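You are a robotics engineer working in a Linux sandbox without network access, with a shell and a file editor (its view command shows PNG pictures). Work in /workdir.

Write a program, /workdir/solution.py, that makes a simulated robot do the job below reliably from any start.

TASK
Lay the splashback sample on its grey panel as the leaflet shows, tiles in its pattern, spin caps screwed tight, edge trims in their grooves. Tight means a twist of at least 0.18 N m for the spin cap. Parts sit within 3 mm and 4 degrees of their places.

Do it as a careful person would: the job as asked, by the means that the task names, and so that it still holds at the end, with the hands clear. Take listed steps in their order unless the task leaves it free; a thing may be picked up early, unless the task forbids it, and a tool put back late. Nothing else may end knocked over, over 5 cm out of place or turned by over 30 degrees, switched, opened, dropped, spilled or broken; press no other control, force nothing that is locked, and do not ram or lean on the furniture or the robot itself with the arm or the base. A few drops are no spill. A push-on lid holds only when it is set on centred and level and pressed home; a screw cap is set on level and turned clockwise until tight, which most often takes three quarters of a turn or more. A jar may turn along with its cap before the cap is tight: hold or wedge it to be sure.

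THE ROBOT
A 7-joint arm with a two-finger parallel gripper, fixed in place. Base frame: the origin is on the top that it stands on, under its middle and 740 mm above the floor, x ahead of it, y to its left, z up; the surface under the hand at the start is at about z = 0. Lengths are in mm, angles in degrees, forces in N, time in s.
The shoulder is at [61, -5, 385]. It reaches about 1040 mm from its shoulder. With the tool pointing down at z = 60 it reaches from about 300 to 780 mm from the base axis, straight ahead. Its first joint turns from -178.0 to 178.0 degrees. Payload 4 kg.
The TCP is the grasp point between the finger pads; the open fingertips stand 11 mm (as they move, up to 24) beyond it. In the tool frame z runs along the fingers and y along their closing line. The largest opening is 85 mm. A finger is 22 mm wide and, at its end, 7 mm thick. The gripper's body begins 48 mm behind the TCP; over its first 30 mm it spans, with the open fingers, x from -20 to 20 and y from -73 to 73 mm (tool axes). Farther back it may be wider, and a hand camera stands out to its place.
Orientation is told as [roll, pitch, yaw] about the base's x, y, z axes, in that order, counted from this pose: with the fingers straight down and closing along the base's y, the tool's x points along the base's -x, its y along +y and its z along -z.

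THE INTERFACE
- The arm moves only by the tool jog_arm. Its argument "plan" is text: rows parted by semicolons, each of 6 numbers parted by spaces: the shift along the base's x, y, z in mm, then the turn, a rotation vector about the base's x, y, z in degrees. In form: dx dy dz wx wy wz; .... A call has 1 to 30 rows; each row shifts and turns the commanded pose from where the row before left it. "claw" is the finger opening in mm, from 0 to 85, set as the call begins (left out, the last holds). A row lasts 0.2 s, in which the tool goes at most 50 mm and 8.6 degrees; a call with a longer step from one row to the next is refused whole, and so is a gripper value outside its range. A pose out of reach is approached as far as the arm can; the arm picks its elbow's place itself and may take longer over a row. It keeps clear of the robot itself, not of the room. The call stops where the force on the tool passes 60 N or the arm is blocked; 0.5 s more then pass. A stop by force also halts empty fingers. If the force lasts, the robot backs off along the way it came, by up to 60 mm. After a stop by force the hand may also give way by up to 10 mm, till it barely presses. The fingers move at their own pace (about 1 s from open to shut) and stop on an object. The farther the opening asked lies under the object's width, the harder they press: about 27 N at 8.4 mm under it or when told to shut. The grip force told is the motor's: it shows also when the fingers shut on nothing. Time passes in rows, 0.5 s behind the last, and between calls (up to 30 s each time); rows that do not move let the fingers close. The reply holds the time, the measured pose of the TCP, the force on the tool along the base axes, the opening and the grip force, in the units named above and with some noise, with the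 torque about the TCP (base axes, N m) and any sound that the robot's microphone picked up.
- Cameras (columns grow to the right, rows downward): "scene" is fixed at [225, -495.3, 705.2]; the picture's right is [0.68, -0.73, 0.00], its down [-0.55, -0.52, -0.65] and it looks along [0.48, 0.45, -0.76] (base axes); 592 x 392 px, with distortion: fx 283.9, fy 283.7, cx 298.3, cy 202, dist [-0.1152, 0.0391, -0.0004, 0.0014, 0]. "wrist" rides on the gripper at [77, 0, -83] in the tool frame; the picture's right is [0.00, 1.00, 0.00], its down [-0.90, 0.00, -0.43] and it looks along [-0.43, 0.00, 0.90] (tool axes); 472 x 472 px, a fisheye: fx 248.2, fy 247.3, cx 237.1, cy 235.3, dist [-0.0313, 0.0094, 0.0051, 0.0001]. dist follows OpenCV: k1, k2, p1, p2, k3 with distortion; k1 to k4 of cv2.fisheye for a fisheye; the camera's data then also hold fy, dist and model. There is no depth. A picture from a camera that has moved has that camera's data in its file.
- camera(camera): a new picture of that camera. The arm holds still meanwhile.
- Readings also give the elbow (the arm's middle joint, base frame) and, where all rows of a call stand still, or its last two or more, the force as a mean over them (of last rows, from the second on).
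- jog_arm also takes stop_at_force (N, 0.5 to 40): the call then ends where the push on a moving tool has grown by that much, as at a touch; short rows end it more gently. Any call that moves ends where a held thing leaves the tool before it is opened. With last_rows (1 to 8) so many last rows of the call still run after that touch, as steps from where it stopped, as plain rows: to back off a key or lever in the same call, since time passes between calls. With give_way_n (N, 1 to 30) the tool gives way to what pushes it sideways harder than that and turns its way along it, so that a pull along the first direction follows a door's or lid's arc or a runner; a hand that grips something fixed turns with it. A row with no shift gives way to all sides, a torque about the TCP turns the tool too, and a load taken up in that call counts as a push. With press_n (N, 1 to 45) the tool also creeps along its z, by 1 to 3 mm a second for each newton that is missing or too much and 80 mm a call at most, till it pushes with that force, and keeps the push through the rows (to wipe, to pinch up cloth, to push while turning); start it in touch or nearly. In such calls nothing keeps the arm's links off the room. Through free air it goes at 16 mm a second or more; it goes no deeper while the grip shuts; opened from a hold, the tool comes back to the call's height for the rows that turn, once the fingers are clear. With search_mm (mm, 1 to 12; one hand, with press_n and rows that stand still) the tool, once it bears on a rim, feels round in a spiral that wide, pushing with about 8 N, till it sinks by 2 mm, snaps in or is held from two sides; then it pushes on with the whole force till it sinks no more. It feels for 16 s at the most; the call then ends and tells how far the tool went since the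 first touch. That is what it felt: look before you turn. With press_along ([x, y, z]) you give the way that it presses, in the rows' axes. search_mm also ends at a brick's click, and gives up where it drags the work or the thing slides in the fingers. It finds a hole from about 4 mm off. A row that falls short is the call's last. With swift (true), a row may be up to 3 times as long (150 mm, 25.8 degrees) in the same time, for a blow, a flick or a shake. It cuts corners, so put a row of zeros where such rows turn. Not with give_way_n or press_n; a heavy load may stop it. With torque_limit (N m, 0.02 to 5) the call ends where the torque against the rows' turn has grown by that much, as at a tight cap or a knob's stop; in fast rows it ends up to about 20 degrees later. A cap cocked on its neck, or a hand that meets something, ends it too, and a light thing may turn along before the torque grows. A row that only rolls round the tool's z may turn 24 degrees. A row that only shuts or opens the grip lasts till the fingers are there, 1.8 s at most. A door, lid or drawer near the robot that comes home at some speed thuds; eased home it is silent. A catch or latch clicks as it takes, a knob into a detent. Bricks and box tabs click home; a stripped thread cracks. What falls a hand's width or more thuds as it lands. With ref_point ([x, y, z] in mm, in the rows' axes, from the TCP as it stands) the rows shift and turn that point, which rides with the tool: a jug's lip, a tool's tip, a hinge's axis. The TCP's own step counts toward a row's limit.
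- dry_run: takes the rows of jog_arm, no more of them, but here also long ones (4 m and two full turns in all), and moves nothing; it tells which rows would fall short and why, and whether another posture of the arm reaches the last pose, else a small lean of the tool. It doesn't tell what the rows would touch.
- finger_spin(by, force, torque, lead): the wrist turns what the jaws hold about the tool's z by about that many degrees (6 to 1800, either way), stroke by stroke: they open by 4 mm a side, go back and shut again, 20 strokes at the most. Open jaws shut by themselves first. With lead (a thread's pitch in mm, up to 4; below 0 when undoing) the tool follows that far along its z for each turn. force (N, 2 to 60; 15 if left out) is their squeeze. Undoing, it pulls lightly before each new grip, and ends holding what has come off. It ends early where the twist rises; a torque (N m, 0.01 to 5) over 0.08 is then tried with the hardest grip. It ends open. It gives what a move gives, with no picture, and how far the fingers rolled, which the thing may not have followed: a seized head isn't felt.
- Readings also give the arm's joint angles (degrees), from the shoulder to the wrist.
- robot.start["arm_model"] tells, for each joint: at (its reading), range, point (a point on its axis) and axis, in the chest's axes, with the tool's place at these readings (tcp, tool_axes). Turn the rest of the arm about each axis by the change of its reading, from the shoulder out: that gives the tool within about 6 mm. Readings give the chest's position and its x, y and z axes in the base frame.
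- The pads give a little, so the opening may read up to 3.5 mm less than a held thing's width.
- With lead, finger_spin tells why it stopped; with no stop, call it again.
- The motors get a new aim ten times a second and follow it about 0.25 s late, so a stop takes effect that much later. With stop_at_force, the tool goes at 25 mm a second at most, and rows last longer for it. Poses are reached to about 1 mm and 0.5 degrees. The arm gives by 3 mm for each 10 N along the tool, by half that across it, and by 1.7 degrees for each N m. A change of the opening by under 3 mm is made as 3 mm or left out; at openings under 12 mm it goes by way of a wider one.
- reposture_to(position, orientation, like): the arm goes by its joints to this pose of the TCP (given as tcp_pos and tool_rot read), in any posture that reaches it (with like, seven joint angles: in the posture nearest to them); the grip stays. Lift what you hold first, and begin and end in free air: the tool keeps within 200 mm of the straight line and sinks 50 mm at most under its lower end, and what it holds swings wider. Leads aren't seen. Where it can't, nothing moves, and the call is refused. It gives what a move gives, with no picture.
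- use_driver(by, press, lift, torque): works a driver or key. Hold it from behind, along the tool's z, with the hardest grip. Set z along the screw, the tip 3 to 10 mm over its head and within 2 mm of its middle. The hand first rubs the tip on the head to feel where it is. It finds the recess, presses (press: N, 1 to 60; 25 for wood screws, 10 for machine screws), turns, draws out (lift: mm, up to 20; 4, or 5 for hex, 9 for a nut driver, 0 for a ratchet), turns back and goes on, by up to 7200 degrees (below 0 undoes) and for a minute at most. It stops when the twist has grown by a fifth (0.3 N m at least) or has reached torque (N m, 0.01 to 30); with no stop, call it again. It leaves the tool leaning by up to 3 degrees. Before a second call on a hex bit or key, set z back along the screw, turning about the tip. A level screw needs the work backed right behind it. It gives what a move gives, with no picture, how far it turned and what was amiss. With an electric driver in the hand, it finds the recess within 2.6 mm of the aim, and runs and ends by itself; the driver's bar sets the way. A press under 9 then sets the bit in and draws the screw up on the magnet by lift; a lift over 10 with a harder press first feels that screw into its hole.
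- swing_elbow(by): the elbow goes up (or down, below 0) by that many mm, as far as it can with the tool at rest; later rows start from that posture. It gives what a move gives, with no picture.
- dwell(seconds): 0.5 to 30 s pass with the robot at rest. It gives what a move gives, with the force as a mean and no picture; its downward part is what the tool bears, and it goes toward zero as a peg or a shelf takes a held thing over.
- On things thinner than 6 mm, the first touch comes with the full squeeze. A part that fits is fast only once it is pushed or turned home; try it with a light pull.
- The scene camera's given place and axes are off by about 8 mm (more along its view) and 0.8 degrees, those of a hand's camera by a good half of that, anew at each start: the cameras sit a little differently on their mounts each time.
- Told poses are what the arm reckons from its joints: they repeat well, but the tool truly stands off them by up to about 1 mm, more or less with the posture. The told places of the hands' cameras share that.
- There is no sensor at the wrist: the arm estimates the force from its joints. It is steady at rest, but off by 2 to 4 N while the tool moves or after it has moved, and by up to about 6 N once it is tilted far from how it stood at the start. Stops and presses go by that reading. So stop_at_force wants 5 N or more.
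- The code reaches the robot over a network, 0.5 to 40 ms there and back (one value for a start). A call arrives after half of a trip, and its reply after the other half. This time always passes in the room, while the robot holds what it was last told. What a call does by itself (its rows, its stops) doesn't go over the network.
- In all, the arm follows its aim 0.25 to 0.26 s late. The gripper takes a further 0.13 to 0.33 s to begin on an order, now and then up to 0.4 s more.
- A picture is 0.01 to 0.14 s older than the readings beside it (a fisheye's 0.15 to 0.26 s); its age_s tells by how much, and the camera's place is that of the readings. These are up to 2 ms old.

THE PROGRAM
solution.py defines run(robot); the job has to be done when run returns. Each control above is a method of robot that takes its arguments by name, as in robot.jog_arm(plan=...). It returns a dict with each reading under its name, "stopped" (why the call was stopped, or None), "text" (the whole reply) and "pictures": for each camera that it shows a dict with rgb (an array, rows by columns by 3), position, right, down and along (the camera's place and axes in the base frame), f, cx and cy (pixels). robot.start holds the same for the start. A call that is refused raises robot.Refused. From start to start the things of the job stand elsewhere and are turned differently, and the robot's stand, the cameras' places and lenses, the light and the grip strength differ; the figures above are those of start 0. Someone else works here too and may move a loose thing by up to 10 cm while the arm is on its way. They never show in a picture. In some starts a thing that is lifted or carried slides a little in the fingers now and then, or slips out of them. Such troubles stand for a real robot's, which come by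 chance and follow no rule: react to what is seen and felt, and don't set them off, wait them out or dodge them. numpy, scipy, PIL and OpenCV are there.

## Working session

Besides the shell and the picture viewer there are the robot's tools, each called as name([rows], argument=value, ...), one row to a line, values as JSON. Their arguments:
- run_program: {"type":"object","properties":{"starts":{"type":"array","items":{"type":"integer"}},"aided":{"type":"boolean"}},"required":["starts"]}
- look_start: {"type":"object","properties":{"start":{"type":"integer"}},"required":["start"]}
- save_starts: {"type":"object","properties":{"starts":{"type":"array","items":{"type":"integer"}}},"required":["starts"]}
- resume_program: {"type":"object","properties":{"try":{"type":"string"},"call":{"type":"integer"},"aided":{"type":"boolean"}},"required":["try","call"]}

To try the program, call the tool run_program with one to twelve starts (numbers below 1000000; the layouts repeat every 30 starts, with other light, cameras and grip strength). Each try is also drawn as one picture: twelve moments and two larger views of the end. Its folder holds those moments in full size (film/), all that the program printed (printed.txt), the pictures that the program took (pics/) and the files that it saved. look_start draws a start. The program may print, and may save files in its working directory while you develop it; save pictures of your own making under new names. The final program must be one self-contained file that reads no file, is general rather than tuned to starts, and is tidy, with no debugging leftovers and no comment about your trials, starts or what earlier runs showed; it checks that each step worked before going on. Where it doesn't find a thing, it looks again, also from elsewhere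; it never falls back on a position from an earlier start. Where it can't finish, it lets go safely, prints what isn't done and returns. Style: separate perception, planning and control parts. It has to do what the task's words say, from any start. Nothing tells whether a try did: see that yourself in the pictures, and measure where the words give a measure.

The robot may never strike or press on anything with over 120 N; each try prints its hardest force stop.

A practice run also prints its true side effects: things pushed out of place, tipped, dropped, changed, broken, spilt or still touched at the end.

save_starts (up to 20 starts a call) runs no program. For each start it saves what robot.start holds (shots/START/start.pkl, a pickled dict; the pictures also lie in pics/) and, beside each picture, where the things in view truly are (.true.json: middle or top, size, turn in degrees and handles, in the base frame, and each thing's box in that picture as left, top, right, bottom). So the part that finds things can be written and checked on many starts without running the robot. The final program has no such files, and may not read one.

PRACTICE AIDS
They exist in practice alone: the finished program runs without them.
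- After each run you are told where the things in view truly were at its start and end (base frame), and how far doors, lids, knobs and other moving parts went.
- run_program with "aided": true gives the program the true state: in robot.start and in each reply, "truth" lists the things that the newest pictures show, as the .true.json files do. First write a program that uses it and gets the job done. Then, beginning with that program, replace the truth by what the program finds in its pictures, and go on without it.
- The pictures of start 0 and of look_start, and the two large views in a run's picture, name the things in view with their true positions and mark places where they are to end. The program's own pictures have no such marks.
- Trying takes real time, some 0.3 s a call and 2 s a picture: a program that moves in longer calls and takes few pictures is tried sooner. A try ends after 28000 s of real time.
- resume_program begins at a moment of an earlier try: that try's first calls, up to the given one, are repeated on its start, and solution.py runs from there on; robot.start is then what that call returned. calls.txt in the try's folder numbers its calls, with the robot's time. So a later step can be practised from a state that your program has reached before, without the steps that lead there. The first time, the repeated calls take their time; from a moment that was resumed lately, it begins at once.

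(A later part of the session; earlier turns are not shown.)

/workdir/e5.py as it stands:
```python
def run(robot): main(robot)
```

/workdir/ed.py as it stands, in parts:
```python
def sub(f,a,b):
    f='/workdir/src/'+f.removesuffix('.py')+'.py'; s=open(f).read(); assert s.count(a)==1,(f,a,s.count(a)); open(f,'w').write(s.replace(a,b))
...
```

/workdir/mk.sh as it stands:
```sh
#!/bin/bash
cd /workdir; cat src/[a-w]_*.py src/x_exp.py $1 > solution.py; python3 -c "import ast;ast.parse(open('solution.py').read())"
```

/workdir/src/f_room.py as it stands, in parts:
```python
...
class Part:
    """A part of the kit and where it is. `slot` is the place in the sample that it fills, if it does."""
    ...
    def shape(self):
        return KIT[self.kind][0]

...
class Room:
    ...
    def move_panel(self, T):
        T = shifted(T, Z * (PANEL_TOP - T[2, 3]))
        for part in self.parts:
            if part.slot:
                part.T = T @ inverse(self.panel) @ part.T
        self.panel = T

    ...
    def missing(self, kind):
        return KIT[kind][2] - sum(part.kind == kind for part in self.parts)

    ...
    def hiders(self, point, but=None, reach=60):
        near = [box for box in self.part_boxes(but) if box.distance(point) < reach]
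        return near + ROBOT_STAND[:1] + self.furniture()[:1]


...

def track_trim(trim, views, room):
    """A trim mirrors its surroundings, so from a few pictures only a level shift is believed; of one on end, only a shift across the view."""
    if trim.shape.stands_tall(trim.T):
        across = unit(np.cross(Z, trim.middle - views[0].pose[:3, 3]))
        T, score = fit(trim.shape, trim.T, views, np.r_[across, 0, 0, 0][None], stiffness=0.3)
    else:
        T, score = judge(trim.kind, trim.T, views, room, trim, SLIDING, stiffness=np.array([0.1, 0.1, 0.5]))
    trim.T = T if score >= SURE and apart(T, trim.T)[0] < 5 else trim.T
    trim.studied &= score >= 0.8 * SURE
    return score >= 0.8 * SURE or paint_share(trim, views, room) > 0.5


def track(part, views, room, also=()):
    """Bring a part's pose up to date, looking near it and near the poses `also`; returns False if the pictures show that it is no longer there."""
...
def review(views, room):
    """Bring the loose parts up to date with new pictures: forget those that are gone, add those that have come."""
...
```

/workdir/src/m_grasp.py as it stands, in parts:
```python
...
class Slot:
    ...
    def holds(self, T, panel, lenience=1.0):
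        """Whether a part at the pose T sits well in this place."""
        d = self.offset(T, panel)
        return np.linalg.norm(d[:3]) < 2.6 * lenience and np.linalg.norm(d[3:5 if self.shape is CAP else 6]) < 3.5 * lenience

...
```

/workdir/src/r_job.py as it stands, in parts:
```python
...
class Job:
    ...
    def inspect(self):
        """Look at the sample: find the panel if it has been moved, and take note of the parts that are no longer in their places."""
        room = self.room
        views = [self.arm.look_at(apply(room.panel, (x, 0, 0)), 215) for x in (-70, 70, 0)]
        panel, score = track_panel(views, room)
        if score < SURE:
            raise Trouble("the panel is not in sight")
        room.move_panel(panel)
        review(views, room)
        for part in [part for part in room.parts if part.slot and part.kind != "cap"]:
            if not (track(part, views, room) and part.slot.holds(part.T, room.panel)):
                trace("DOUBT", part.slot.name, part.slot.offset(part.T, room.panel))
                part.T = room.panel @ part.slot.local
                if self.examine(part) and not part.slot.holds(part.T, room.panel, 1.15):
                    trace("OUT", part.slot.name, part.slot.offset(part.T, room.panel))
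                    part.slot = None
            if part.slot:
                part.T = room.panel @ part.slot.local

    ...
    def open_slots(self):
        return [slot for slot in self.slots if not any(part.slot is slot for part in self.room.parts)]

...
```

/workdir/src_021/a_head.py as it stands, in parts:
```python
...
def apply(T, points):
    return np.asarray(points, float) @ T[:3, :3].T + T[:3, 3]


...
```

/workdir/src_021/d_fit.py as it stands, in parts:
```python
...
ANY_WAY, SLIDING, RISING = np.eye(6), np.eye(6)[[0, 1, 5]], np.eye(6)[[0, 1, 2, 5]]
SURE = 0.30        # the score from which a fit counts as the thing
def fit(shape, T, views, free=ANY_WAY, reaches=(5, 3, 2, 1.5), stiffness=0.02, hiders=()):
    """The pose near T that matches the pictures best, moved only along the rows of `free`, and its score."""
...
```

```bash
cd /workdir; cat src/m_grasp.py src/p_arm.py
```

```text
Grasp = collections.namedtuple("Grasp", "H width cost exact")       # H is the tool's pose in the part's frame
Stop = collections.namedtuple("Stop", "tool way posture opening")   # `way` leads from the tool's pose to that of the posture
Transfer = collections.namedtuple("Transfer", "part grasp pick place goal target cost")
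Shove = collections.namedtuple("Shove", "part stop way shift")      # the fingertips go along `way`, and then drag the part by `shift`
SLIGHT, STEEP = (0, -10, 10, -20, 20, -32, 32), (-44, 44, -52, 52, -60, 60)


def grasp_family(frames, width, spots, leans, exact=False):
    """Grasps that close along y of a frame and come from its z side, leaning about the closing line.

    A spot is (shift along x, depth of the pads' lowest corner under the frame, cost). Only the
    exact grasps serve to fit a part into the sample; the others serve to turn it over.
    """
    for F, flip, lean, (shift, depth, cost) in itertools.product(frames, (0, 180), leans, spots):
        R = turn(Z, flip) @ turn(Y, lean) @ TOOL_DOWN
        reach = (depth - 11 * abs(R[2, 0])) / -R[2, 2]
        yield Grasp(F @ pose(X * shift + R[:, 2] * (reach - fingertip(width)), R), width, cost + abs(shift) / 20, exact)


def blindness(shape, H):
    """A cost for holding a part so that the camera sees it at a grazing angle, or sees neither of its ends."""
    eye, axis = apply(H, CAMERA), H[:3, :3] @ CAMERA_AXIS
    elevation = np.degrees(np.arcsin(unit(eye - shape.middle)[2]))
    end = np.array([np.sign(H[0, 0]) * shape.points[:, 0].max(), 0, shape.points[:, 2].max()])
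    return max(0, 45 - elevation) / 8 + 2.0 * (unit(end - eye) @ axis < np.cos(np.radians(49)))


@functools.lru_cache(None)
def grasps_of(shape):
    on_side, over = pose(R=turn(Y, 90)), pose(R=turn(X, 180))
    if shape is POST:
        straight, diagonal = ([flat_pose(0, 0, 31, yaw + a) for a in (0, 90)] for yaw in (0, 45))
        lying, rolled, base = ([flat_pose(0, 0, z, yaw + roll) @ on_side for yaw in range(0, 360, 90) for roll in rolls]
                               for z, rolls in ((27, [0]), (27, (-22, 22)), (2, [0])))
        families = [grasp_family(diagonal, 12.5, [(0, 12, 0)], SLIGHT + (-45, 45), True),
                    grasp_family(straight, 14, [(0, 12, 0.8)], SLIGHT + (-45, 45), True),
                    grasp_family(lying, 14, [(0, 6, 0), (-4, 5, 1), (4, 6, 1), (-9, 3.5, 2)], SLIGHT + STEEP),
                    grasp_family(rolled, 14, [(0, 2.5, 2), (-6, 1.5, 2.5)], SLIGHT + STEEP[:2]),
                    grasp_family(base, 26, [(0, 3, 2), (6, 3, 2.5), (-6, 3, 2.5)], SLIGHT + STEEP[:2])]
    elif shape is CAP:
        standing = [flat_pose(0, 0, 15, yaw) for yaw in range(0, 180, 15)]
        around = [pose(shape.middle, turn(Z, yaw) @ turn(Y, a)) for yaw in range(0, 180, 30) for a in range(0, 360, 15) if yaw == 0 or a % 90 == 45]
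        families = [grasp_family(standing, 27.3, [(0, 8, 0), (0, 4, 0.5)], SLIGHT, True),
                    grasp_family(around, 27.3, [(0, 4, 0), (0, 1, 1)], [0])]
    elif shape is TILE:
        spots = [(shift, depth, cost) for shift in (0, -14, 14, -28, 28) for depth, cost in ((7.5, 0), (5.5, 0.3))]
        askew = [pose(shape.middle, turn(X, roll)) for roll in (-26, 26, 154, 206)]
        rims = [flat_pose(0, 0, TILE_HEIGHT / 2, yaw) @ pose(Y * reach, turn(X, -90)) for yaw, reach in ((0, 25), (90, 50), (180, 25), (270, 50))]
        families = [grasp_family([pose(Z * TILE_HEIGHT)], 50, spots, SLIGHT, True),
                    grasp_family([pose(Z * TILE_HEIGHT)], 50, [(shift, 8, 0.5) for shift in (0, -20, 20, -36, 36)], STEEP + (-32, 32)),
                    grasp_family([over], 50, [(shift, 8, 0.5) for shift in (0, -20, 20, -36, 36)], STEEP + (-32, 32, -16, 16, 0)),
                    grasp_family(askew, 49.3, [(shift, 10, 2.5) for shift in (0, -28, 28)], (0, -20, 20, -40, 40)),
                    grasp_family(rims, TILE_HEIGHT, [(shift, 16, 2) for shift in (0, -18, 18)], (0, -20, 20, -40, 40))]
    else:
        shifts = (0, -15, 15, -30, 30, -45, 45)
        sides = [pose((0, 0, TRIM_HEIGHT / 2), turn(X, a)) for a in (90, -90)]
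        families = [grasp_family([pose(Z * TRIM_HEIGHT)], 12, [(shift, 7, 0) for shift in shifts], SLIGHT, True),
                    grasp_family([pose(Z * TRIM_HEIGHT), pose(Z * TONGUE) @ over], 12, [(shift, 13, 0.5) for shift in shifts], (-20, 20, -32, 32, -44, 44)),
                    grasp_family(sides, TRIM_HEIGHT, [(shift, 4.5, 0) for shift in shifts], (0, -20, 20, -32, 32, -44, 44))]
    grasps = []
    for grasp in itertools.chain(*families):
        points = apply(inverse(grasp.H), shape.points)
        gaps = [box.distance(points).min() for box in hand_boxes(grasp.width)]
        pinched = points[(np.abs(points[:, 0]) < 11) & (points[:, 2] < fingertip(grasp.width)), 1]
        if min(gaps) > -0.8 and min(gaps[-5:]) > 5 and min(pinched.max(initial=0), -pinched.min(initial=0)) > grasp.width / 2 - 1.5:
            grasps.append(grasp._replace(cost=grasp.cost + grasp.exact * blindness(shape, grasp.H)))
    return grasps


def lookalikes(shape, T):
    """The poses in which a part looks just as it does at T."""
    step = 90 if shape is POST else 15 if shape is CAP else 180
    return [T @ flat_pose(0, 0, 0, yaw) for yaw in range(0, 360, step)]


def lean_of(tools):
    return np.degrees(np.arccos(np.clip(-tools[..., 2, 2], -1, 1)))


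class Goal:
    """Where a part may be set down: poses with their costs, and the height from which it comes down.

    The fingertips stay above `floor`, so the part may have to be let go a little above its target.
    A goal with no slot is just a place to put the part down, to be taken again with another grasp.
    """

    def __init__(self, targets, rise, floor=0.0, slot=None):
        self.targets, self.costs = np.reshape([T for T, _ in targets], (-1, 4, 4)), np.array([cost for _, cost in targets])
        self.rise, self.floor, self.slot = rise, floor, slot

    def tools(self, targets, grasp):
        tools = targets @ grasp.H
        tips = Box.CORNERS * (11, grasp.width / 2 + 7.3, 0) + Z * fingertip(grasp.width)
        tools[..., 2, 3] = np.maximum(tools[..., 2, 3], self.floor - np.min(tools[..., 2, :3] @ tips.T, -1))
        return tools


class Slot:
    """A place in the sample, for a part of some kind; `local` is its pose on the panel.

    `entry` is the height above it at which the part first meets the sample. `cell` is a tile's column and row.
    """

    def __init__(self, name, kind, local, entry, cell=(0, 0)):
        self.name, self.kind, self.local, self.entry, self.cell = name, kind, local, entry, cell
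        self.shape = KIT[kind][0]
        # A trim is sighted from beside its groove. A cap is in when it rests on its thread.
        self.aside = pose(unit(local[:3, 3] * (1, 1, 0)).round() * 9 * ("trim" in kind))
        self.slack = 22.0 if kind == "cap" else 1.2 if "trim" in kind else 2.7
        along = [(0, 0), (18, 0), (-18, 0.6), (18, -0.6), (-18, 0), (18, 1.2), (-18, -1.2)]
        around = [(0.3 * cell[0], 0.3 * cell[1]), (0, 0), (0.8, 0), (-0.8, 0), (0, 0.8), (0, -0.8)]
        self.tries = along if "trim" in kind else around         # offsets in the place's axes

    def goal(self, panel):
        """Where the arm cannot stand upright, a near tile is let go with its outer edge raised."""
        hinge, row = pose(Y * 25), self.cell[1]
        targets = [(T, tip / 3) for tip in ((0, 4, 8, 12, 16) if row < 0 else (0,))
                   for T in lookalikes(self.shape, panel @ self.local @ hinge @ pose(R=turn(X, -tip)) @ inverse(hinge))]
        return Goal(targets, self.entry + 25, panel[2, 3] + 0.5 + TILE_HEIGHT * (row != 0 or "trim" in self.kind), self)

    def offset(self, T, panel):
        """How far a part at the pose T is off this place: shift and rotation vector in the place's axes."""
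        local = inverse(panel @ self.local) @ T
        return min((difference(np.eye(4), like) for like in lookalikes(self.shape, local)), key=lambda d: np.linalg.norm(d[3:]))

    def holds(self, T, panel, lenience=1.0):
        """Whether a part at the pose T sits well in this place."""
        d = self.offset(T, panel)
        return np.linalg.norm(d[:3]) < 2.6 * lenience and np.linalg.norm(d[3:5 if self.shape is CAP else 6]) < 3.5 * lenience

    def within_reach(self, T, panel):
        """Whether a part at the pose T gets into this place without being lifted: a cap by turning, a tile by pushing."""
        d = self.offset(T, panel)
        aside, tilt = np.hypot(*apply(inverse(panel @ self.local) @ T, self.shape.middle)[:2]), np.hypot(*d[3:5])
        if self.shape is CAP:
            return aside < 7 and d[2] < self.slack + 3 and tilt < 25
        if self.shape is TILE:
            return (aside < 14 and abs(d[2]) < 1.5 and tilt < 2 and abs(d[5]) < 12) or (aside < 4 and d[2] < 15 and tilt < 18 and abs(d[5]) < 4)
        return self.holds(T, panel)

    def correction(self, T, panel):
        """The push that a tile at the pose T still needs, as (point, direction, run-up); None if it sits well.

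        One that is stuck between its posts is pressed down, and one that stands out on an open side is pushed toward them.
        """
        place, half = panel @ self.local, TILE.boxes[0].half
        local = nudged(np.eye(4), self.offset(T, panel))
        spots = lattice((-30, 0, 30), (-8, 0, 8), [TILE_HEIGHT])
        rise = apply(local, spots)[:, 2] - TILE_HEIGHT
        if rise.max() > 1.5:
            return apply(place, spots[np.argmax(rise - np.abs(spots[:, :2]).sum(1) / 60)] - Z * 2), -Z, rise.max() + 9
        for axis in np.flatnonzero(self.cell):
            out, side = np.eye(3)[axis] * self.cell[axis], np.eye(3)[1 - axis]
            corners = apply(local, [out * half + s * side * half for s in (-1, 1)]) @ out - half[axis]
            if corners.max() > (1.8 if axis == 1 and self.cell[1] < 0 else 0.9):
                along = np.clip(corners[1] - corners[0], -1, 1) * 0.45 * half[1 - axis]
                return apply(place, out * (half[axis] - 0.3) + side * along + Z * 2.5), -place[:3, :3] @ out, corners.max() + 5
        return None


def slots_for(pattern):
    """All places, in the leaflet's order."""
    columns, rows = {0: "centre", -1: "left", 1: "right"}, {0: "middle", 1: "far", -1: "near"}
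    corners = {f"{rows[np.sign(y)]} {columns[np.sign(x)]}": (x, y) for x, y in POCKETS}
    standing = POST_HEIGHT - POCKET_DEPTH
    return [Slot(f"{name} post", "post", pose((*at, -POCKET_DEPTH)), POCKET_DEPTH) for name, at in corners.items()] \
        + [Slot(f"{rows[j]} {columns[i]} tile", pattern[i, j], pose((*PITCH * (i, j), 0)), standing, (i, j)) for j in rows for i in columns] \
        + [Slot(f"{name} cap", "cap", pose((*at, TILE_HEIGHT)), standing - TILE_HEIGHT) for name, at in corners.items()] \
        + [Slot("long trim", "long trim", pose((*LONG_GROOVE, -TONGUE)), TILE_HEIGHT)] \
        + [Slot(f"{columns[np.sign(x)]} trim", "short trim", flat_pose(x, y, -TONGUE, 90), TILE_HEIGHT) for x, y in SHORT_GROOVES]


# ========================================================================= control

class Trouble(Exception):
    """A step did not go as planned."""


class Arm:
    """The robot's controls. `aim` is the commanded pose, to which the rows of a jog add.

    `part` is what the hand holds and `grasp` how; every move checks that it is still there.
    """

    def __init__(self, robot, router):
        self.robot, self.router, self.state = robot, router, robot.start
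        self.aim, self.optics = self.tool, Optics()
        self.part = self.grasp = None
        self.came_from = self.tool[:3, 3]

    @property
    def tool(self):
        return pose(self.state["tcp_pos"], Rotation.from_euler("xyz", self.state["tool_rot"], degrees=True).as_matrix() @ TOOL_DOWN)

    @property
    def joints(self):
        return np.array(self.state["joint angles"], float)

    @property
    def gap(self):
        return float(np.clip(self.state["finger_gap"], 0, 85))

    @property
    def body(self):
        """Points on the hand and on what it holds, in the tool frame."""
        hand = hand_points(round(self.gap), 11.0)
        return np.r_[hand, apply(inverse(self.grasp.H), self.part.shape.points[::3])] if self.part else hand

    def command(self, name, **arguments):
        """Run a control; returns why it was stopped, or None."""
        self.came_from = self.tool[:3, 3]
        self.state = getattr(self.robot, name)(**arguments)
        stopped = self.state["stopped"] or ("it fell short" if apart(self.tool, self.aim)[0] > 6 else None)
        if stopped:
            self.aim = self.tool
        if self.part and self.gap < self.grasp.width - 4:
            self.router.room.forget(self.part)
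            self.part = None
            raise Trouble("the part slipped out of the fingers")
        return stopped

    def follow(self, poses, step=20.0, turn_step=6.0, **options):
        """Move through the poses in straight lines, by at most so much a row; returns why it was stopped, or None."""
        rows = []
        for a, b in zip([self.aim] + poses, poses):
            distance, angle = apart(a, b)
            count = int(max(distance / step, angle / turn_step) + 0.999) or 1
            rows += [(difference(a, b) / count, between(a, b, (k + 1) / count)) for k in range(count)]
        for first in range(0, len(rows), 30):
            batch = rows[first:first + 30]
            self.aim = batch[-1][1]
            stopped = self.command("jog_arm", plan=";".join(" ".join("%.3f" % v for v in row) for row, _ in batch), **options)
            if stopped:
                return stopped
        return None

    def move(self, *poses, step=15.0):
        if self.follow(list(poses), step):
            raise Trouble("the hand was stopped")

    def home_in(self, T):
        """Come down to the pose T, always by the same way, so that the joints' lag can be made up for."""
        aim = T
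        for _ in range(4):
            self.move(nudged(aim, np.array([2, 2, 7, 0, 0, 1.0])), shifted(aim, Z * 5), aim, step=4.0)
            error = difference(self.tool, T)
            if np.linalg.norm(error[:2]) < 0.25 and abs(error[5]) < 0.15:
                return
            aim = nudged(aim, error)

    def feel(self, way, force=7.0, step=3.0):
        """Move along the way; returns whether the tool met something. A stop counts if a second push gets no farther."""
        end, stopped_at = shifted(self.aim, way), None
        while self.follow([end], step, stop_at_force=force):
            if stopped_at is not None and apart(stopped_at, self.tool)[0] < 2:
                return True
            stopped_at = self.tool
        return False

    def wiggle_in(self):
        """Press down and feel round in a spiral till the held part sinks; then take the pressure off."""
        self.command("jog_arm", plan="0 0 0 0 0 0;0 0 0 0 0 0", press_n=12.0, search_mm=3.0, press_along=[0, 0, -1])
        self.aim = self.tool

    def wipe(self, shift):
        """Move by the level shift while pressing down."""
        self.follow([self.aim] * 4 + [shifted(self.aim, shift)], 4.0, press_n=10.0, press_along=[0, 0, -1])
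        self.aim = self.tool

    def grip(self, gap):
        self.follow([self.aim], claw=float(np.clip(gap, 0, 85)))

    def let_go(self, gap):
        self.part = None
        self.grip(gap)

    def leg(self, a, b, halvings=3):
        """Go by the joints from posture a to b; returns why it was stopped, or None. A leg that is refused is halved, and in the end jogged."""
        before, T = self.aim, self.router.kinematics.forward(b[None])[0][0]
        angles = Rotation.from_matrix(T[:3, :3] @ TOOL_DOWN).as_euler("xyz", degrees=True)
        try:
            self.aim = T
            return self.command("reposture_to", position=T[:3, 3].tolist(), orientation=angles.tolist(), like=b.tolist())
        except self.robot.Refused:
            self.aim, middle = before, (a + b) / 2
        if halvings and np.abs(b - a).max() > 6:
            return self.leg(a, middle, halvings - 1) or self.leg(middle, b, halvings - 1)
        return self.follow([T], 10.0)

    def travel(self, postures):
        """Go by the joints to the first of the postures to which there is a clear way."""
        for goal in itertools.islice(postures, 5):
            route = self.router.route(self.joints, goal, self.body)
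            if route is not None and not any(self.leg(a, b) for a, b in zip([self.joints] + route, route)):
                return
            self.router.kinematics.shunned.append(goal)
            if route is not None:
                raise Trouble("the arm was stopped on its way")
        raise Trouble("there is no clear way")

    def look(self):
        self.command("dwell", seconds=0.5)
        return View(self.robot.camera(camera="wrist")["pictures"]["wrist"], self.tool, round(self.gap), self.optics)

    def look_at(self, point, height, yaws=None):
        self.travel(self.router.viewpoints(np.array(point, float), height, self.joints, self.body, yaws))
        return self.look()
```

```bash
cd /workdir; cat > /tmp/e.py <<'E'
from ed import *
sub('src/f_room.py','''def track_trim(trim, views, room):''','''def in_groove(slot, views, room, trim=None):
    """Whether pictures from above show a trim in that place. An empty groove has long edges too, but no such ends."""
    place = room.panel @ slot.local
    T, score = fit(slot.shape, place, views, SLIDING, (3, 2, 1.5), np.array([0.1, 0.1, 0.5]), room.hiders(apply(place, slot.shape.middle), trim, 200))
    return score > 0.62 and slot.holds(T, room.panel) and fit(slot.shape.ends, place, views, SLIDING, (2, 1.5), np.array([0.3, 0.3, 30]))[1] > 0.33


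def track_trim(trim, views, room):''')
sub('src/r_job.py','''        room.move_panel(panel)
        review(views, room)
        for part in [part for part in room.parts if part.slot and part.kind != "cap"]:
            if not (track(part, views, room) and part.slot.holds(part.T, room.panel)):
''','''        room.move_panel(panel)
        review(views, room)
        for slot in self.open_slots():
            if slot.shape.ends and room.missing(slot.kind) > 0 and in_groove(slot, views, room):
                room.parts.append(Part(slot.kind, room.panel @ slot.local, SURE))
        for part in [part for part in room.parts if part.slot and part.kind != "cap"]:
            if not (in_groove(part.slot, views, room, part) if part.shape.ends else track(part, views, room) and part.slot.holds(part.T, room.panel)):
''')
E
cat ed.py; PYTHONPATH=. python3 /tmp/e.py; ./mk.sh e5.py; rm -rf src_022; cp -r src src_022; cat src/n_plan.py
```

```text
def sub(f,a,b):
    f='/workdir/src/'+f.removesuffix('.py')+'.py'; s=open(f).read(); assert s.count(a)==1,(f,a,s.count(a)); open(f,'w').write(s.replace(a,b))
def cut(f,a,b,new):
    f='/workdir/src/'+f.removesuffix('.py')+'.py'; s=open(f).read(); i=s.index(a); j=s.index(b,i+1) if b else len(s); open(f,'w').write(s[:i]+new+s[j:])


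PICK_RISE, EASY, REGRASP = 50.0, 9.0, 4.0       # the last two are costs: of a plain transfer, and of putting a part down on the way
UPRIGHT, ON_END = [np.eye(3)], [turn(Y, 90), turn(Y, -90)]
TIPPED = [turn(axis, tip) for axis in (X, Y) for tip in (-55, -28, 28, 55)]     # a tile that is let go so falls flat on its back


class Planner:
    """Chooses how to take a part so that it can also be set down where it has to go."""

    def __init__(self, router):
        self.router, self.kinematics, self.room = router, router.kinematics, router.room
        self.shoves = []        # for each shove that has been made: where the part lay, and the direction

    def plausible(self, tools):
        """A quick test of tool poses: the wrist is within reach and well above the table, and the jaws are not on edge."""
        wrist = tools[:, :3, 3] - self.kinematics.hand * tools[:, :3, 2]
        reach = np.linalg.norm(wrist - self.kinematics.shoulder, axis=1)
        return (wrist[:, 2] > 150) & (tools[:, 2, 2] < -0.1) & (np.abs(tools[:, 2, 1]) < 0.55) \
            & (reach > 225) & (reach < self.kinematics.upper + self.kinematics.fore)

    def reach(self, tools, ways, near):
        """For each tool pose the cost of getting there from the end of its way, and the posture at that end."""
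        cost, postures, usable = np.full(len(tools), np.inf), np.zeros((len(tools), 7)), self.plausible(tools)
        if usable.any():
            ends = tools.copy()
            ends[:, :3, 3] += ways
            (low, low_strain), (high, high_strain) = (self.kinematics.postures(T[usable]) for T in (tools, ends))
            travel = np.abs(high - np.broadcast_to(near, postures.shape)[usable, None]) @ JOINT_COST
            total = np.maximum(low_strain, high_strain) + travel + (np.abs(high - low).max(2) / 25) ** 3
            pick = np.arange(len(total)), total.argmin(1)
            links = self.kinematics.links(np.r_[low[pick], high[pick]])
            room = np.min([box.distance(links).min(1) for box in self.room.furniture()], 0).reshape(2, -1).min(0)
            cost[usable], postures[usable] = np.where(room > ARM_RADIUS + 20, total[pick], np.inf), high[pick]
        return cost, postures

    @staticmethod
    def ways(tools, rise, tall=False):
        """The hand comes down in the plane of its pads. To a part that stands on end, and near the foot plate, it comes along its fingers."""
        ways, along = Z - tools[:, :3, 1] * tools[:, 2, 1, None], tall | (ROBOT_STAND[0].distance(tools[:, :3, 3] * (1, 1, 0) + Z * 80) < 65)
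        return np.where(along[:, None], -tools[:, :3, 2] * 70, ways * rise / np.maximum(ways[:, 2:], 0.5))

    def stop(self, part, width, tool, way, posture, extras, least):
        """The stop with the widest opening, by one of the extras, that leaves the hand room, and its cost; None if there is no room."""
        obstacles = self.room.obstacles(part)
        for extra in extras if clearance(apply(tool, hand_points(85, 8.0)) + way, obstacles, 5) > 4 else ():
            opening = min(85, round(width + extra))
            points = apply(tool, np.r_[hand_points(opening, 5.0), hand_points(round(width), 8.0)])
            tips = points[:, 2] < max(tool[2, 3] + 5, points[:, 2].min() + 1)
            room = min(clearance(np.concatenate([points[tips] + way * share for share in (0, 0.25, 0.5)]), obstacles, 5),
                       *(clearance(points[~tips] + shift, obstacles, 9) - 4 for shift in (0, Z * 12, way / 2, way)))
            if room >= least:
                return Stop(tool, way, posture, opening), (5 - room) / 5 + (extras[0] - extra) / 12
        return None, np.inf

    def picks(self, part, T, near, grasps=None):
        """The ways to take the part from the pose T, as (cost, grasp, stop)."""
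        rising = np.concatenate([apply(shifted(T, Z * rise), part.shape.points) for rise in (8, 30, PICK_RISE)])
        above = ROBOT_STAND + [box for other in self.room.loose() if other is not part for box in other.boxes()]
        if clearance(rising, above) < -2:
            return []
        grasps = grasps or grasps_of(part.shape)
        tools = T @ np.array([grasp.H for grasp in grasps])
        ways = self.ways(tools, PICK_RISE, part.shape.stands_tall(T))
        costs, postures = self.reach(tools, ways, near)
        found = []
        for n in np.flatnonzero(np.isfinite(costs)):
            stop, tightness = self.stop(part, grasps[n].width, tools[n], ways[n], postures[n], (22, 12, 7, 4), 1.0)
            tried = sum(np.all(np.less(apart(grasps[n].H, other.H), (10, 15))) for other in part.tried)
            found += [(costs[n] + lean_of(tools[n]) / 20 + tightness + grasps[n].cost + 1.5 * tried, grasps[n], stop)] if stop else []
        return found

    def transfers(self, part, picks, goal, count=1):
        """The cheapest few transfers to different targets of the goal that begin with one of the picks."""
        picks = [pick for pick in picks if pick[1].exact or not goal.slot]
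        if not picks or not len(goal.targets):
            return []
        tools = np.concatenate([goal.tools(goal.targets, grasp) for _, grasp, _ in picks])
        which, where = np.divmod(np.arange(len(tools)), len(goal.targets))
        drop = tools[:, 2, 3] - np.concatenate([goal.targets @ grasp.H for _, grasp, _ in picks])[:, 2, 3]
        costs = np.array([cost for cost, _, _ in picks])[which] + goal.costs[where] + drop / 3 + lean_of(tools) / (10 if goal.slot else 20)
        likely = [n for n in np.argsort(costs + 1e3 * ~self.plausible(tools))[:1500]]
        tools, which, where = tools[likely], which[likely], where[likely]
        ways = self.ways(tools, goal.rise, np.array([part.shape.stands_tall(T) for T in goal.targets])[where])
        extra, postures = self.reach(tools, ways, np.array([stop.posture for _, _, stop in picks])[which])
        costs, best = costs[likely] + extra, {}
        for n in np.argsort(costs)[:min(200, np.isfinite(costs).sum())]:
            if sum(other.cost <= costs[n] for other in best.values()) >= count:
                break
            if where[n] not in best or costs[n] < best[where[n]].cost:
                _, grasp, pick = picks[which[n]]
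                place, tightness = self.stop(part, grasp.width, tools[n], ways[n], postures[n], (10, 6) if goal.slot else (16, 8), 0.2)
                if place and (where[n] not in best or costs[n] + tightness < best[where[n]].cost):
                    best[where[n]] = Transfer(part, grasp, pick, place, goal, goal.targets[where[n]], costs[n] + tightness)
        return sorted(best.values(), key=lambda transfer: transfer.cost)[:count]

    def parking(self, part, turns):
        """A goal of free level places at a handy distance, with the part turned in one of the given ways."""
        heights, shape, targets = self.room.heights(part), part.shape, []
        spots = apply(self.room.leaflet, lattice(range(-450, 451, 25), range(-375, -24, 25), [0]))
        handy, count = (570, 7) if shape.stands_tall(pose(R=turns[0])) else (480, 4)
        costs = np.abs(np.hypot(*spots[:, :2].T) - handy) / 80 + np.linalg.norm(spots - part.middle, axis=1) / 500
        for R, yaw in itertools.product(turns, range(0, 360, 30)):
            heading, chosen = flat_pose(0, 0, 0, yaw + yaw_of(self.room.leaflet)), []
            for margin in (40, 20):
                under = heights(spots[:, None] + Box(heading, (np.ptp(shape.points @ R.T, axis=0) / 2 + margin) * (1, 1, 0)).surface(9.0))
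                level = (np.ptp(under, axis=1) < 0.5) & (under[:, 0] <= TRAY_TOP)
                for n in np.flatnonzero(level)[np.argsort(costs[level])]:
                    if len(chosen) < count and all(np.linalg.norm(spots[n] - spots[m]) > 70 for m in chosen):
                        chosen.append(n)
                        targets.append((shape.resting(heading[:3, :3] @ R, *spots[n, :2], under[n, 0]), costs[n] + (40 - margin) / 20))
        return Goal(targets, PICK_RISE)

    def unloading(self, part, grasp, here):
        """A goal at which a part can be put down as it is held: in one of the usual ways, or else so that it sinks as little as can be."""
        hanging = [turn(Y, lean) @ TOOL_DOWN @ grasp.H[:3, :3].T for lean in range(-70, 71, 10)]
        hanging.sort(key=lambda R: (R @ part.shape.middle)[2] - np.min(part.shape.points @ R[2]) - 20 * R[2, 2])
        usual = [ON_END, UPRIGHT] if part.shape.ends else [UPRIGHT, TIPPED] if part.shape is TILE else [UPRIGHT]
        goals = (self.parking(part, turns) for turns in usual + [[R] for R in hanging])
        return next((goal for goal in goals if self.transfers(part, [(0, grasp, here)], goal)), None)

    def retaking(self, part, targets, near):
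        """For each pose of a part that is not upright, a rough cost of taking it so that it can be turned upright."""
        grasps = grasp_family([pose(Z * TRIM_HEIGHT)], 12, [(0, 7, 0)], (-20, 20)) if part.shape.ends else grasps_of(part.shape)
        holds = np.array([grasp.H for grasp in grasps if grasp.cost < 0.6 and grasp.H[2, 2] < -0.55])
        tools = (targets[:, None] @ holds).reshape(-1, 4, 4)
        ways = self.ways(tools, PICK_RISE, any(map(part.shape.stands_tall, targets[:1])))
        return self.reach(tools, ways, near)[0].reshape(-1, len(holds)).min(1, initial=50)

    def direct(self, part, T, goal, near):
        exact = [grasp for grasp in grasps_of(part.shape) if grasp.exact]
        return next(iter(self.transfers(part, self.picks(part, T, near, exact), goal)), None)

    def next_transfer(self, part, goal, near):
        """The transfer that brings the part to the goal or, if that is awkward, to where it can be taken better; None if there is none."""
        best, is_trim = self.direct(part, part.T, goal, near), bool(part.shape.ends)
        if best and best.cost < EASY:
            return best
        picks, places = self.picks(part, part.T, near), self.parking(part, ON_END if is_trim else UPRIGHT)
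        if is_trim:
            places.costs += self.retaking(part, places.targets, near)
        for step in self.transfers(part, picks, places, 6 if is_trim else 2):
            then = self.direct(part, step.target, goal, step.place.posture)
            cost = REGRASP * (1 + 2 * is_trim) + 0.3 * step.cost + then.cost if then else np.inf
            if cost < (best.cost if best else np.inf):
                best = step._replace(cost=cost)
        if not best and part.shape is CAP and part.T[2, 2] < -0.5:      # upside down: a quarter turn comes first
            best = next(iter(self.transfers(part, picks, self.parking(part, ON_END))), None)
        return best

    def aside(self, part, near):
        """A transfer that just brings the part into the open, a tile face up if it can; None if there is none."""
        picks, as_it_lies = self.picks(part, part.T, near), [part.shape.resting_turn(part.T)]
        for turns in (UPRIGHT, TIPPED, ON_END, as_it_lies) if part.shape is TILE else (as_it_lies,):
            places = self.parking(part, turns)
            if part.shape in (POST, CAP) and abs(turns[0][2, 2]) < 0.5:
                places.costs += self.retaking(part, places.targets, near)
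            for step in self.transfers(part, picks, places):
                return step
        return None

    def directions(self, part, step):
        """The level directions in which the part has not yet been shoved from where it lies, those toward a handy distance first."""
        directions = [turn(Z, yaw_of(part.T) + heading) @ X for heading in range(0, 360, step)]
        tried = [direction for middle, direction in self.shoves if np.linalg.norm(middle - part.middle) < 8]
        directions = [direction for direction in directions if all(direction @ other < 0.95 for other in tried)]
        return sorted(directions, key=lambda direction: abs(np.hypot(*(part.middle + direction * 40)[:2]) - 480))

    def drag(self, tile, near):
        """The next stretch by which the shut fingertips drag a tile toward where it can be taken; None if there is none."""
        heights, distances, runs = self.room.heights(tile), np.arange(5, 301, 5), []
        footprint = apply(tile.T, lattice(np.linspace(-47, 47, 13), np.linspace(-22, 22, 7), [TILE_HEIGHT / 2]))
        under = heights(footprint)
        step = under[under < tile.boxes()[0].high[2] - 3].max(initial=0) + 1       # a tile that leans on an edge can slide up on to it
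        for direction in self.directions(tile, 30):
            way = heights(footprint + distances[:, None, None] * direction)
            free = np.argmax(np.r_[np.sum(way > step, 1) > np.sum(under > step), True])
            runs += [(distances[n], direction, way[n].max()) for n in range(2, free)
                     if (n % 5 == 4 or n == free - 1) and np.mean(way[n] == way[n].max()) > 0.8]
        tops = [tile.middle + tile.T[:3, 0] * along + Z * TILE_HEIGHT / 2 / max(abs(tile.T[2, 2]), 0.5) for along in (0, -34, 34)]
        best, most = None, 0
        for distance, direction, level in sorted(runs, key=lambda run: run[0]):
            there = TILE.resting(TILE.resting_turn(tile.T), *(tile.middle + direction * distance)[:2], level)
            count, shift = len(self.picks(tile, there, near, grasps_of(TILE)[::3])), direction * min(distance, 105)
            stop = count > most and next(filter(None, (self.push(tile, top, -Z, 10, near, shift) for top in tops)), None)
            best, most = (Shove(tile, stop, -Z * 14, shift), count) if stop else (best, most)
            if most > 4:
                break
        return best

    def shove(self, part, near, least):
        """A push from the side with the shut fingertips, after which there are so many ways to take the part; None if there is none."""
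        points, obstacles = apply(part.T, part.shape.points), self.room.obstacles(part)
        room = min(clearance(points + Z * 2.5, obstacles), 1) - 0.7
        directions = self.directions(part, 30 if part.shape in (POST, CAP) else 90)
        for distance, direction in itertools.product((20, 40, 70, 110, 160, 220) if least else (35,), directions):
            if any(clearance(points + Z * 2.5 + direction * step, obstacles) < room for step in range(4, distance + 1, 4)) \
                    or least and len(self.picks(part, shifted(part.T, direction * distance), near)) < least:
                continue
            in_line, distance = points[np.abs((points - part.middle) @ np.cross(Z, direction)) < 9], min(distance, 110)
            for height in np.arange(in_line[:, 2].min() + 2.5, in_line[:, 2].max() - 2, 2):
                back = np.min((in_line[in_line[:, 2] > height] - part.middle) @ direction)
                stop = self.push(part, np.r_[(part.middle + direction * back)[:2], height], direction, 5, near, direction * distance)
                if stop:
                    return Shove(part, stop, direction * (5 + distance), 0 * Z)
        return None

    def freeing(self, parts, near):
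        """A step that makes room round one of the parts: it or a neighbour is carried off, or else shoved; None if there is none."""
        points = np.concatenate([apply(part.T, part.shape.points) for part in parts])
        gaps = {other: clearance(points + Z * 100, [box.moved(pose(Z * 100)) for box in other.boxes()]) for other in self.room.loose()}
        close = sorted((other for other in gaps if other not in parts and gaps[other] < 16), key=gaps.get)
        steps = itertools.chain((self.aside(part, near) for part in parts + close),
                                (self.drag(part, near) for part in parts + close if part.shape is TILE),
                                (self.shove(part, near, least) for least in (9, 0) for part in parts + close))
        return next(filter(None, steps), None)

    def next_step(self, slot, near):
        """The next transfer or shove toward filling the slot; None if there is none. What lies loose on the panel is seen to first."""
        room, goal = self.room, slot.goal(self.room.panel)
        for part in filter(room.on_panel, room.loose()):
            step = (part.kind == slot.kind and self.next_transfer(part, goal, near)) or self.aside(part, near)
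            if step or clearance(apply(room.panel @ slot.local, slot.shape.points), part.boxes()) < 0:
                return step or self.freeing([part], near)
        parts = room.loose(slot.kind)
        easiest = min(filter(None, (self.direct(part, part.T, goal, near) for part in parts)), key=lambda plan: plan.cost, default=None)
        steps = (self.next_transfer(part, goal, near) for part in ([easiest.part] if easiest else parts))
        return next(filter(None, steps), None) or (self.freeing(parts, near) if parts else None)

    def strokes(self, cap, near):
        """How to turn a cap that will sit at the pose `cap`: the stop at which each stroke begins, and the stroke's angle."""
        options = list(itertools.product(grasp_family([pose(Z * CAP_HEIGHT)], 27.3, [(0, 13, 0)], (0, -8, 8, -16, 16, -24, 24, -32, 32, -40, 40)),
                                         range(0, 180, 15), (120, 90, 60)))
        tools = np.array([[cap @ flat_pose(0, 0, 0, yaw - sweep * share) @ grasp.H for share in (0, 0, 0.33, 0.67, 1)] for grasp, yaw, sweep in options])
        tools[:, 0, 2, 3] += PICK_RISE
        q, strain = (a.reshape(tools.shape[:2] + a.shape[1:]) for a in self.kinematics.postures(tools))
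        jumps = np.abs(np.diff(q, axis=1)) / (25, 25, 25, 25, 35, 25, 65)
        total = strain.max(1) + np.sum(jumps.max(3) ** 3, 1) + np.abs(q[:, 0] - near) @ JOINT_COST
        costs = total.min(1) + lean_of(tools[:, 1]) / 5 + np.array([(120 - sweep) / 40 for _, _, sweep in options])
        for n in np.argsort(costs)[:np.isfinite(costs).sum()]:
            posture, on_post = q[n, 0, total[n].argmin()], [part for part in self.room.parts if np.hypot(*(part.T - cap)[:2, 3]) < 6]
            stops = [self.stop(on_post, 27.3, tool, Z * PICK_RISE, posture, (10,), 2.0)[0] for tool in tools[n, 1:]]
            if all(stops):
                return stops[0], options[n][2]
        return None, 0

    def push(self, part, point, direction, run_up, near, onward=0 * Z):
        """The stop from which the shut fingertips, moved by run_up along the direction, just reach the point; None if there is none.

        From there they must also have room to go on by the shift `onward`.
        """
        heading, options = yaw_of(part.T) if direction[2] else np.degrees(np.arctan2(direction[1], direction[0])), []
        for yaw, ahead, aside in itertools.product((0, 90, 180, 270), (0, -15, -30, 15, 30), (0, -15, 15, -30, 30, -45, 45)):
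            R = turn(Z, heading) @ turn(Y, -ahead) @ turn(X, aside) @ turn(Z, yaw) @ TOOL_DOWN
            points = hand_points(0, 2.0) @ R.T
            points = points[points[:, 2] < points[:, 2].min() + TILE_HEIGHT - 2.5]
            front = points[points @ direction > np.max(points @ direction) - 0.3].mean(0)
            options.append(pose(point - direction * run_up - np.r_[front[:2], points[:, 2].min()], R))
        tools = np.array(options)
        ways = self.ways(tools, PICK_RISE)
        costs, postures = self.reach(tools, ways, near)
        costs += lean_of(tools) / 8
        for n in np.argsort(costs)[:np.isfinite(costs).sum()]:
            stop, _ = self.stop(None, 0, tools[n], ways[n], postures[n], (0,), 1.0)
            shares = np.linspace(0, 1, int(np.ceil(np.linalg.norm(onward) / 15)) + 1)
            ends = np.array([shifted(tools[n], direction * run_up + onward * share) for share in shares])
            if stop and np.isfinite(self.kinematics.postures(ends)[1].min(1)).all() \
                    and all(self.stop(part, 0, end, stop.way, stop.posture, (0,), 0.0)[0] for end in ends):
                return stop
        return NoneTraceback (most recent call last):
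  File "/tmp/e.py", line 2, in <module>
    sub('src/f_room.py','''def track_trim(trim, views, room):''','''def in_groove(slot, views, room, trim=None):
    ~~~^^^^^^^^^^^^^^^^^^^^^^^^^^^^^^^^^^^^^^^^^^^^^^^^^^^^^^^^^^^^^^^^^^^^^^^^^^^^^^^^^^^^^^^^^^^^^^^^^^^^^^^^^
        """Whether pictures from above show a trim in that place. An empty groove has long edges too, but no such ends."""
        ^^^^^^^^^^^^^^^^^^^^^^^^^^^^^^^^^^^^^^^^^^^^^^^^^^^^^^^^^^^^^^^^^^^^^^^^^^^^^^^^^^^^^^^^^^^^^^^^^^^^^^^^^^^^^^^^^^
    ...<4 lines>...
    
    
    def track_trim(trim, views, room):''')
    ^^^^^^^^^^^^^^^^^^^^^^^^^^^^^^^^^^^^^^
  File "/workdir/ed.py", line 2, in sub
    f='/workdir/src/'+f.removesuffix('.py')+'.py'; s=open(f).read(); assert s.count(a)==1,(f,a,s.count(a)); open(f,'w').write(s.replace(a,b))
                                                     ~~~~^^^
FileNotFoundError: [Errno 2] No such file or directory: '/workdir/src/src/f_room.py'
```

```bash
cd /workdir; sed -i "s#'src/#'#" /tmp/e.py; PYTHONPATH=. python3 /tmp/e.py; ./mk.sh e5.py; rm -rf src_022; cp -r src src_022; grep -c in_groove solution.py
```

```text
3
```

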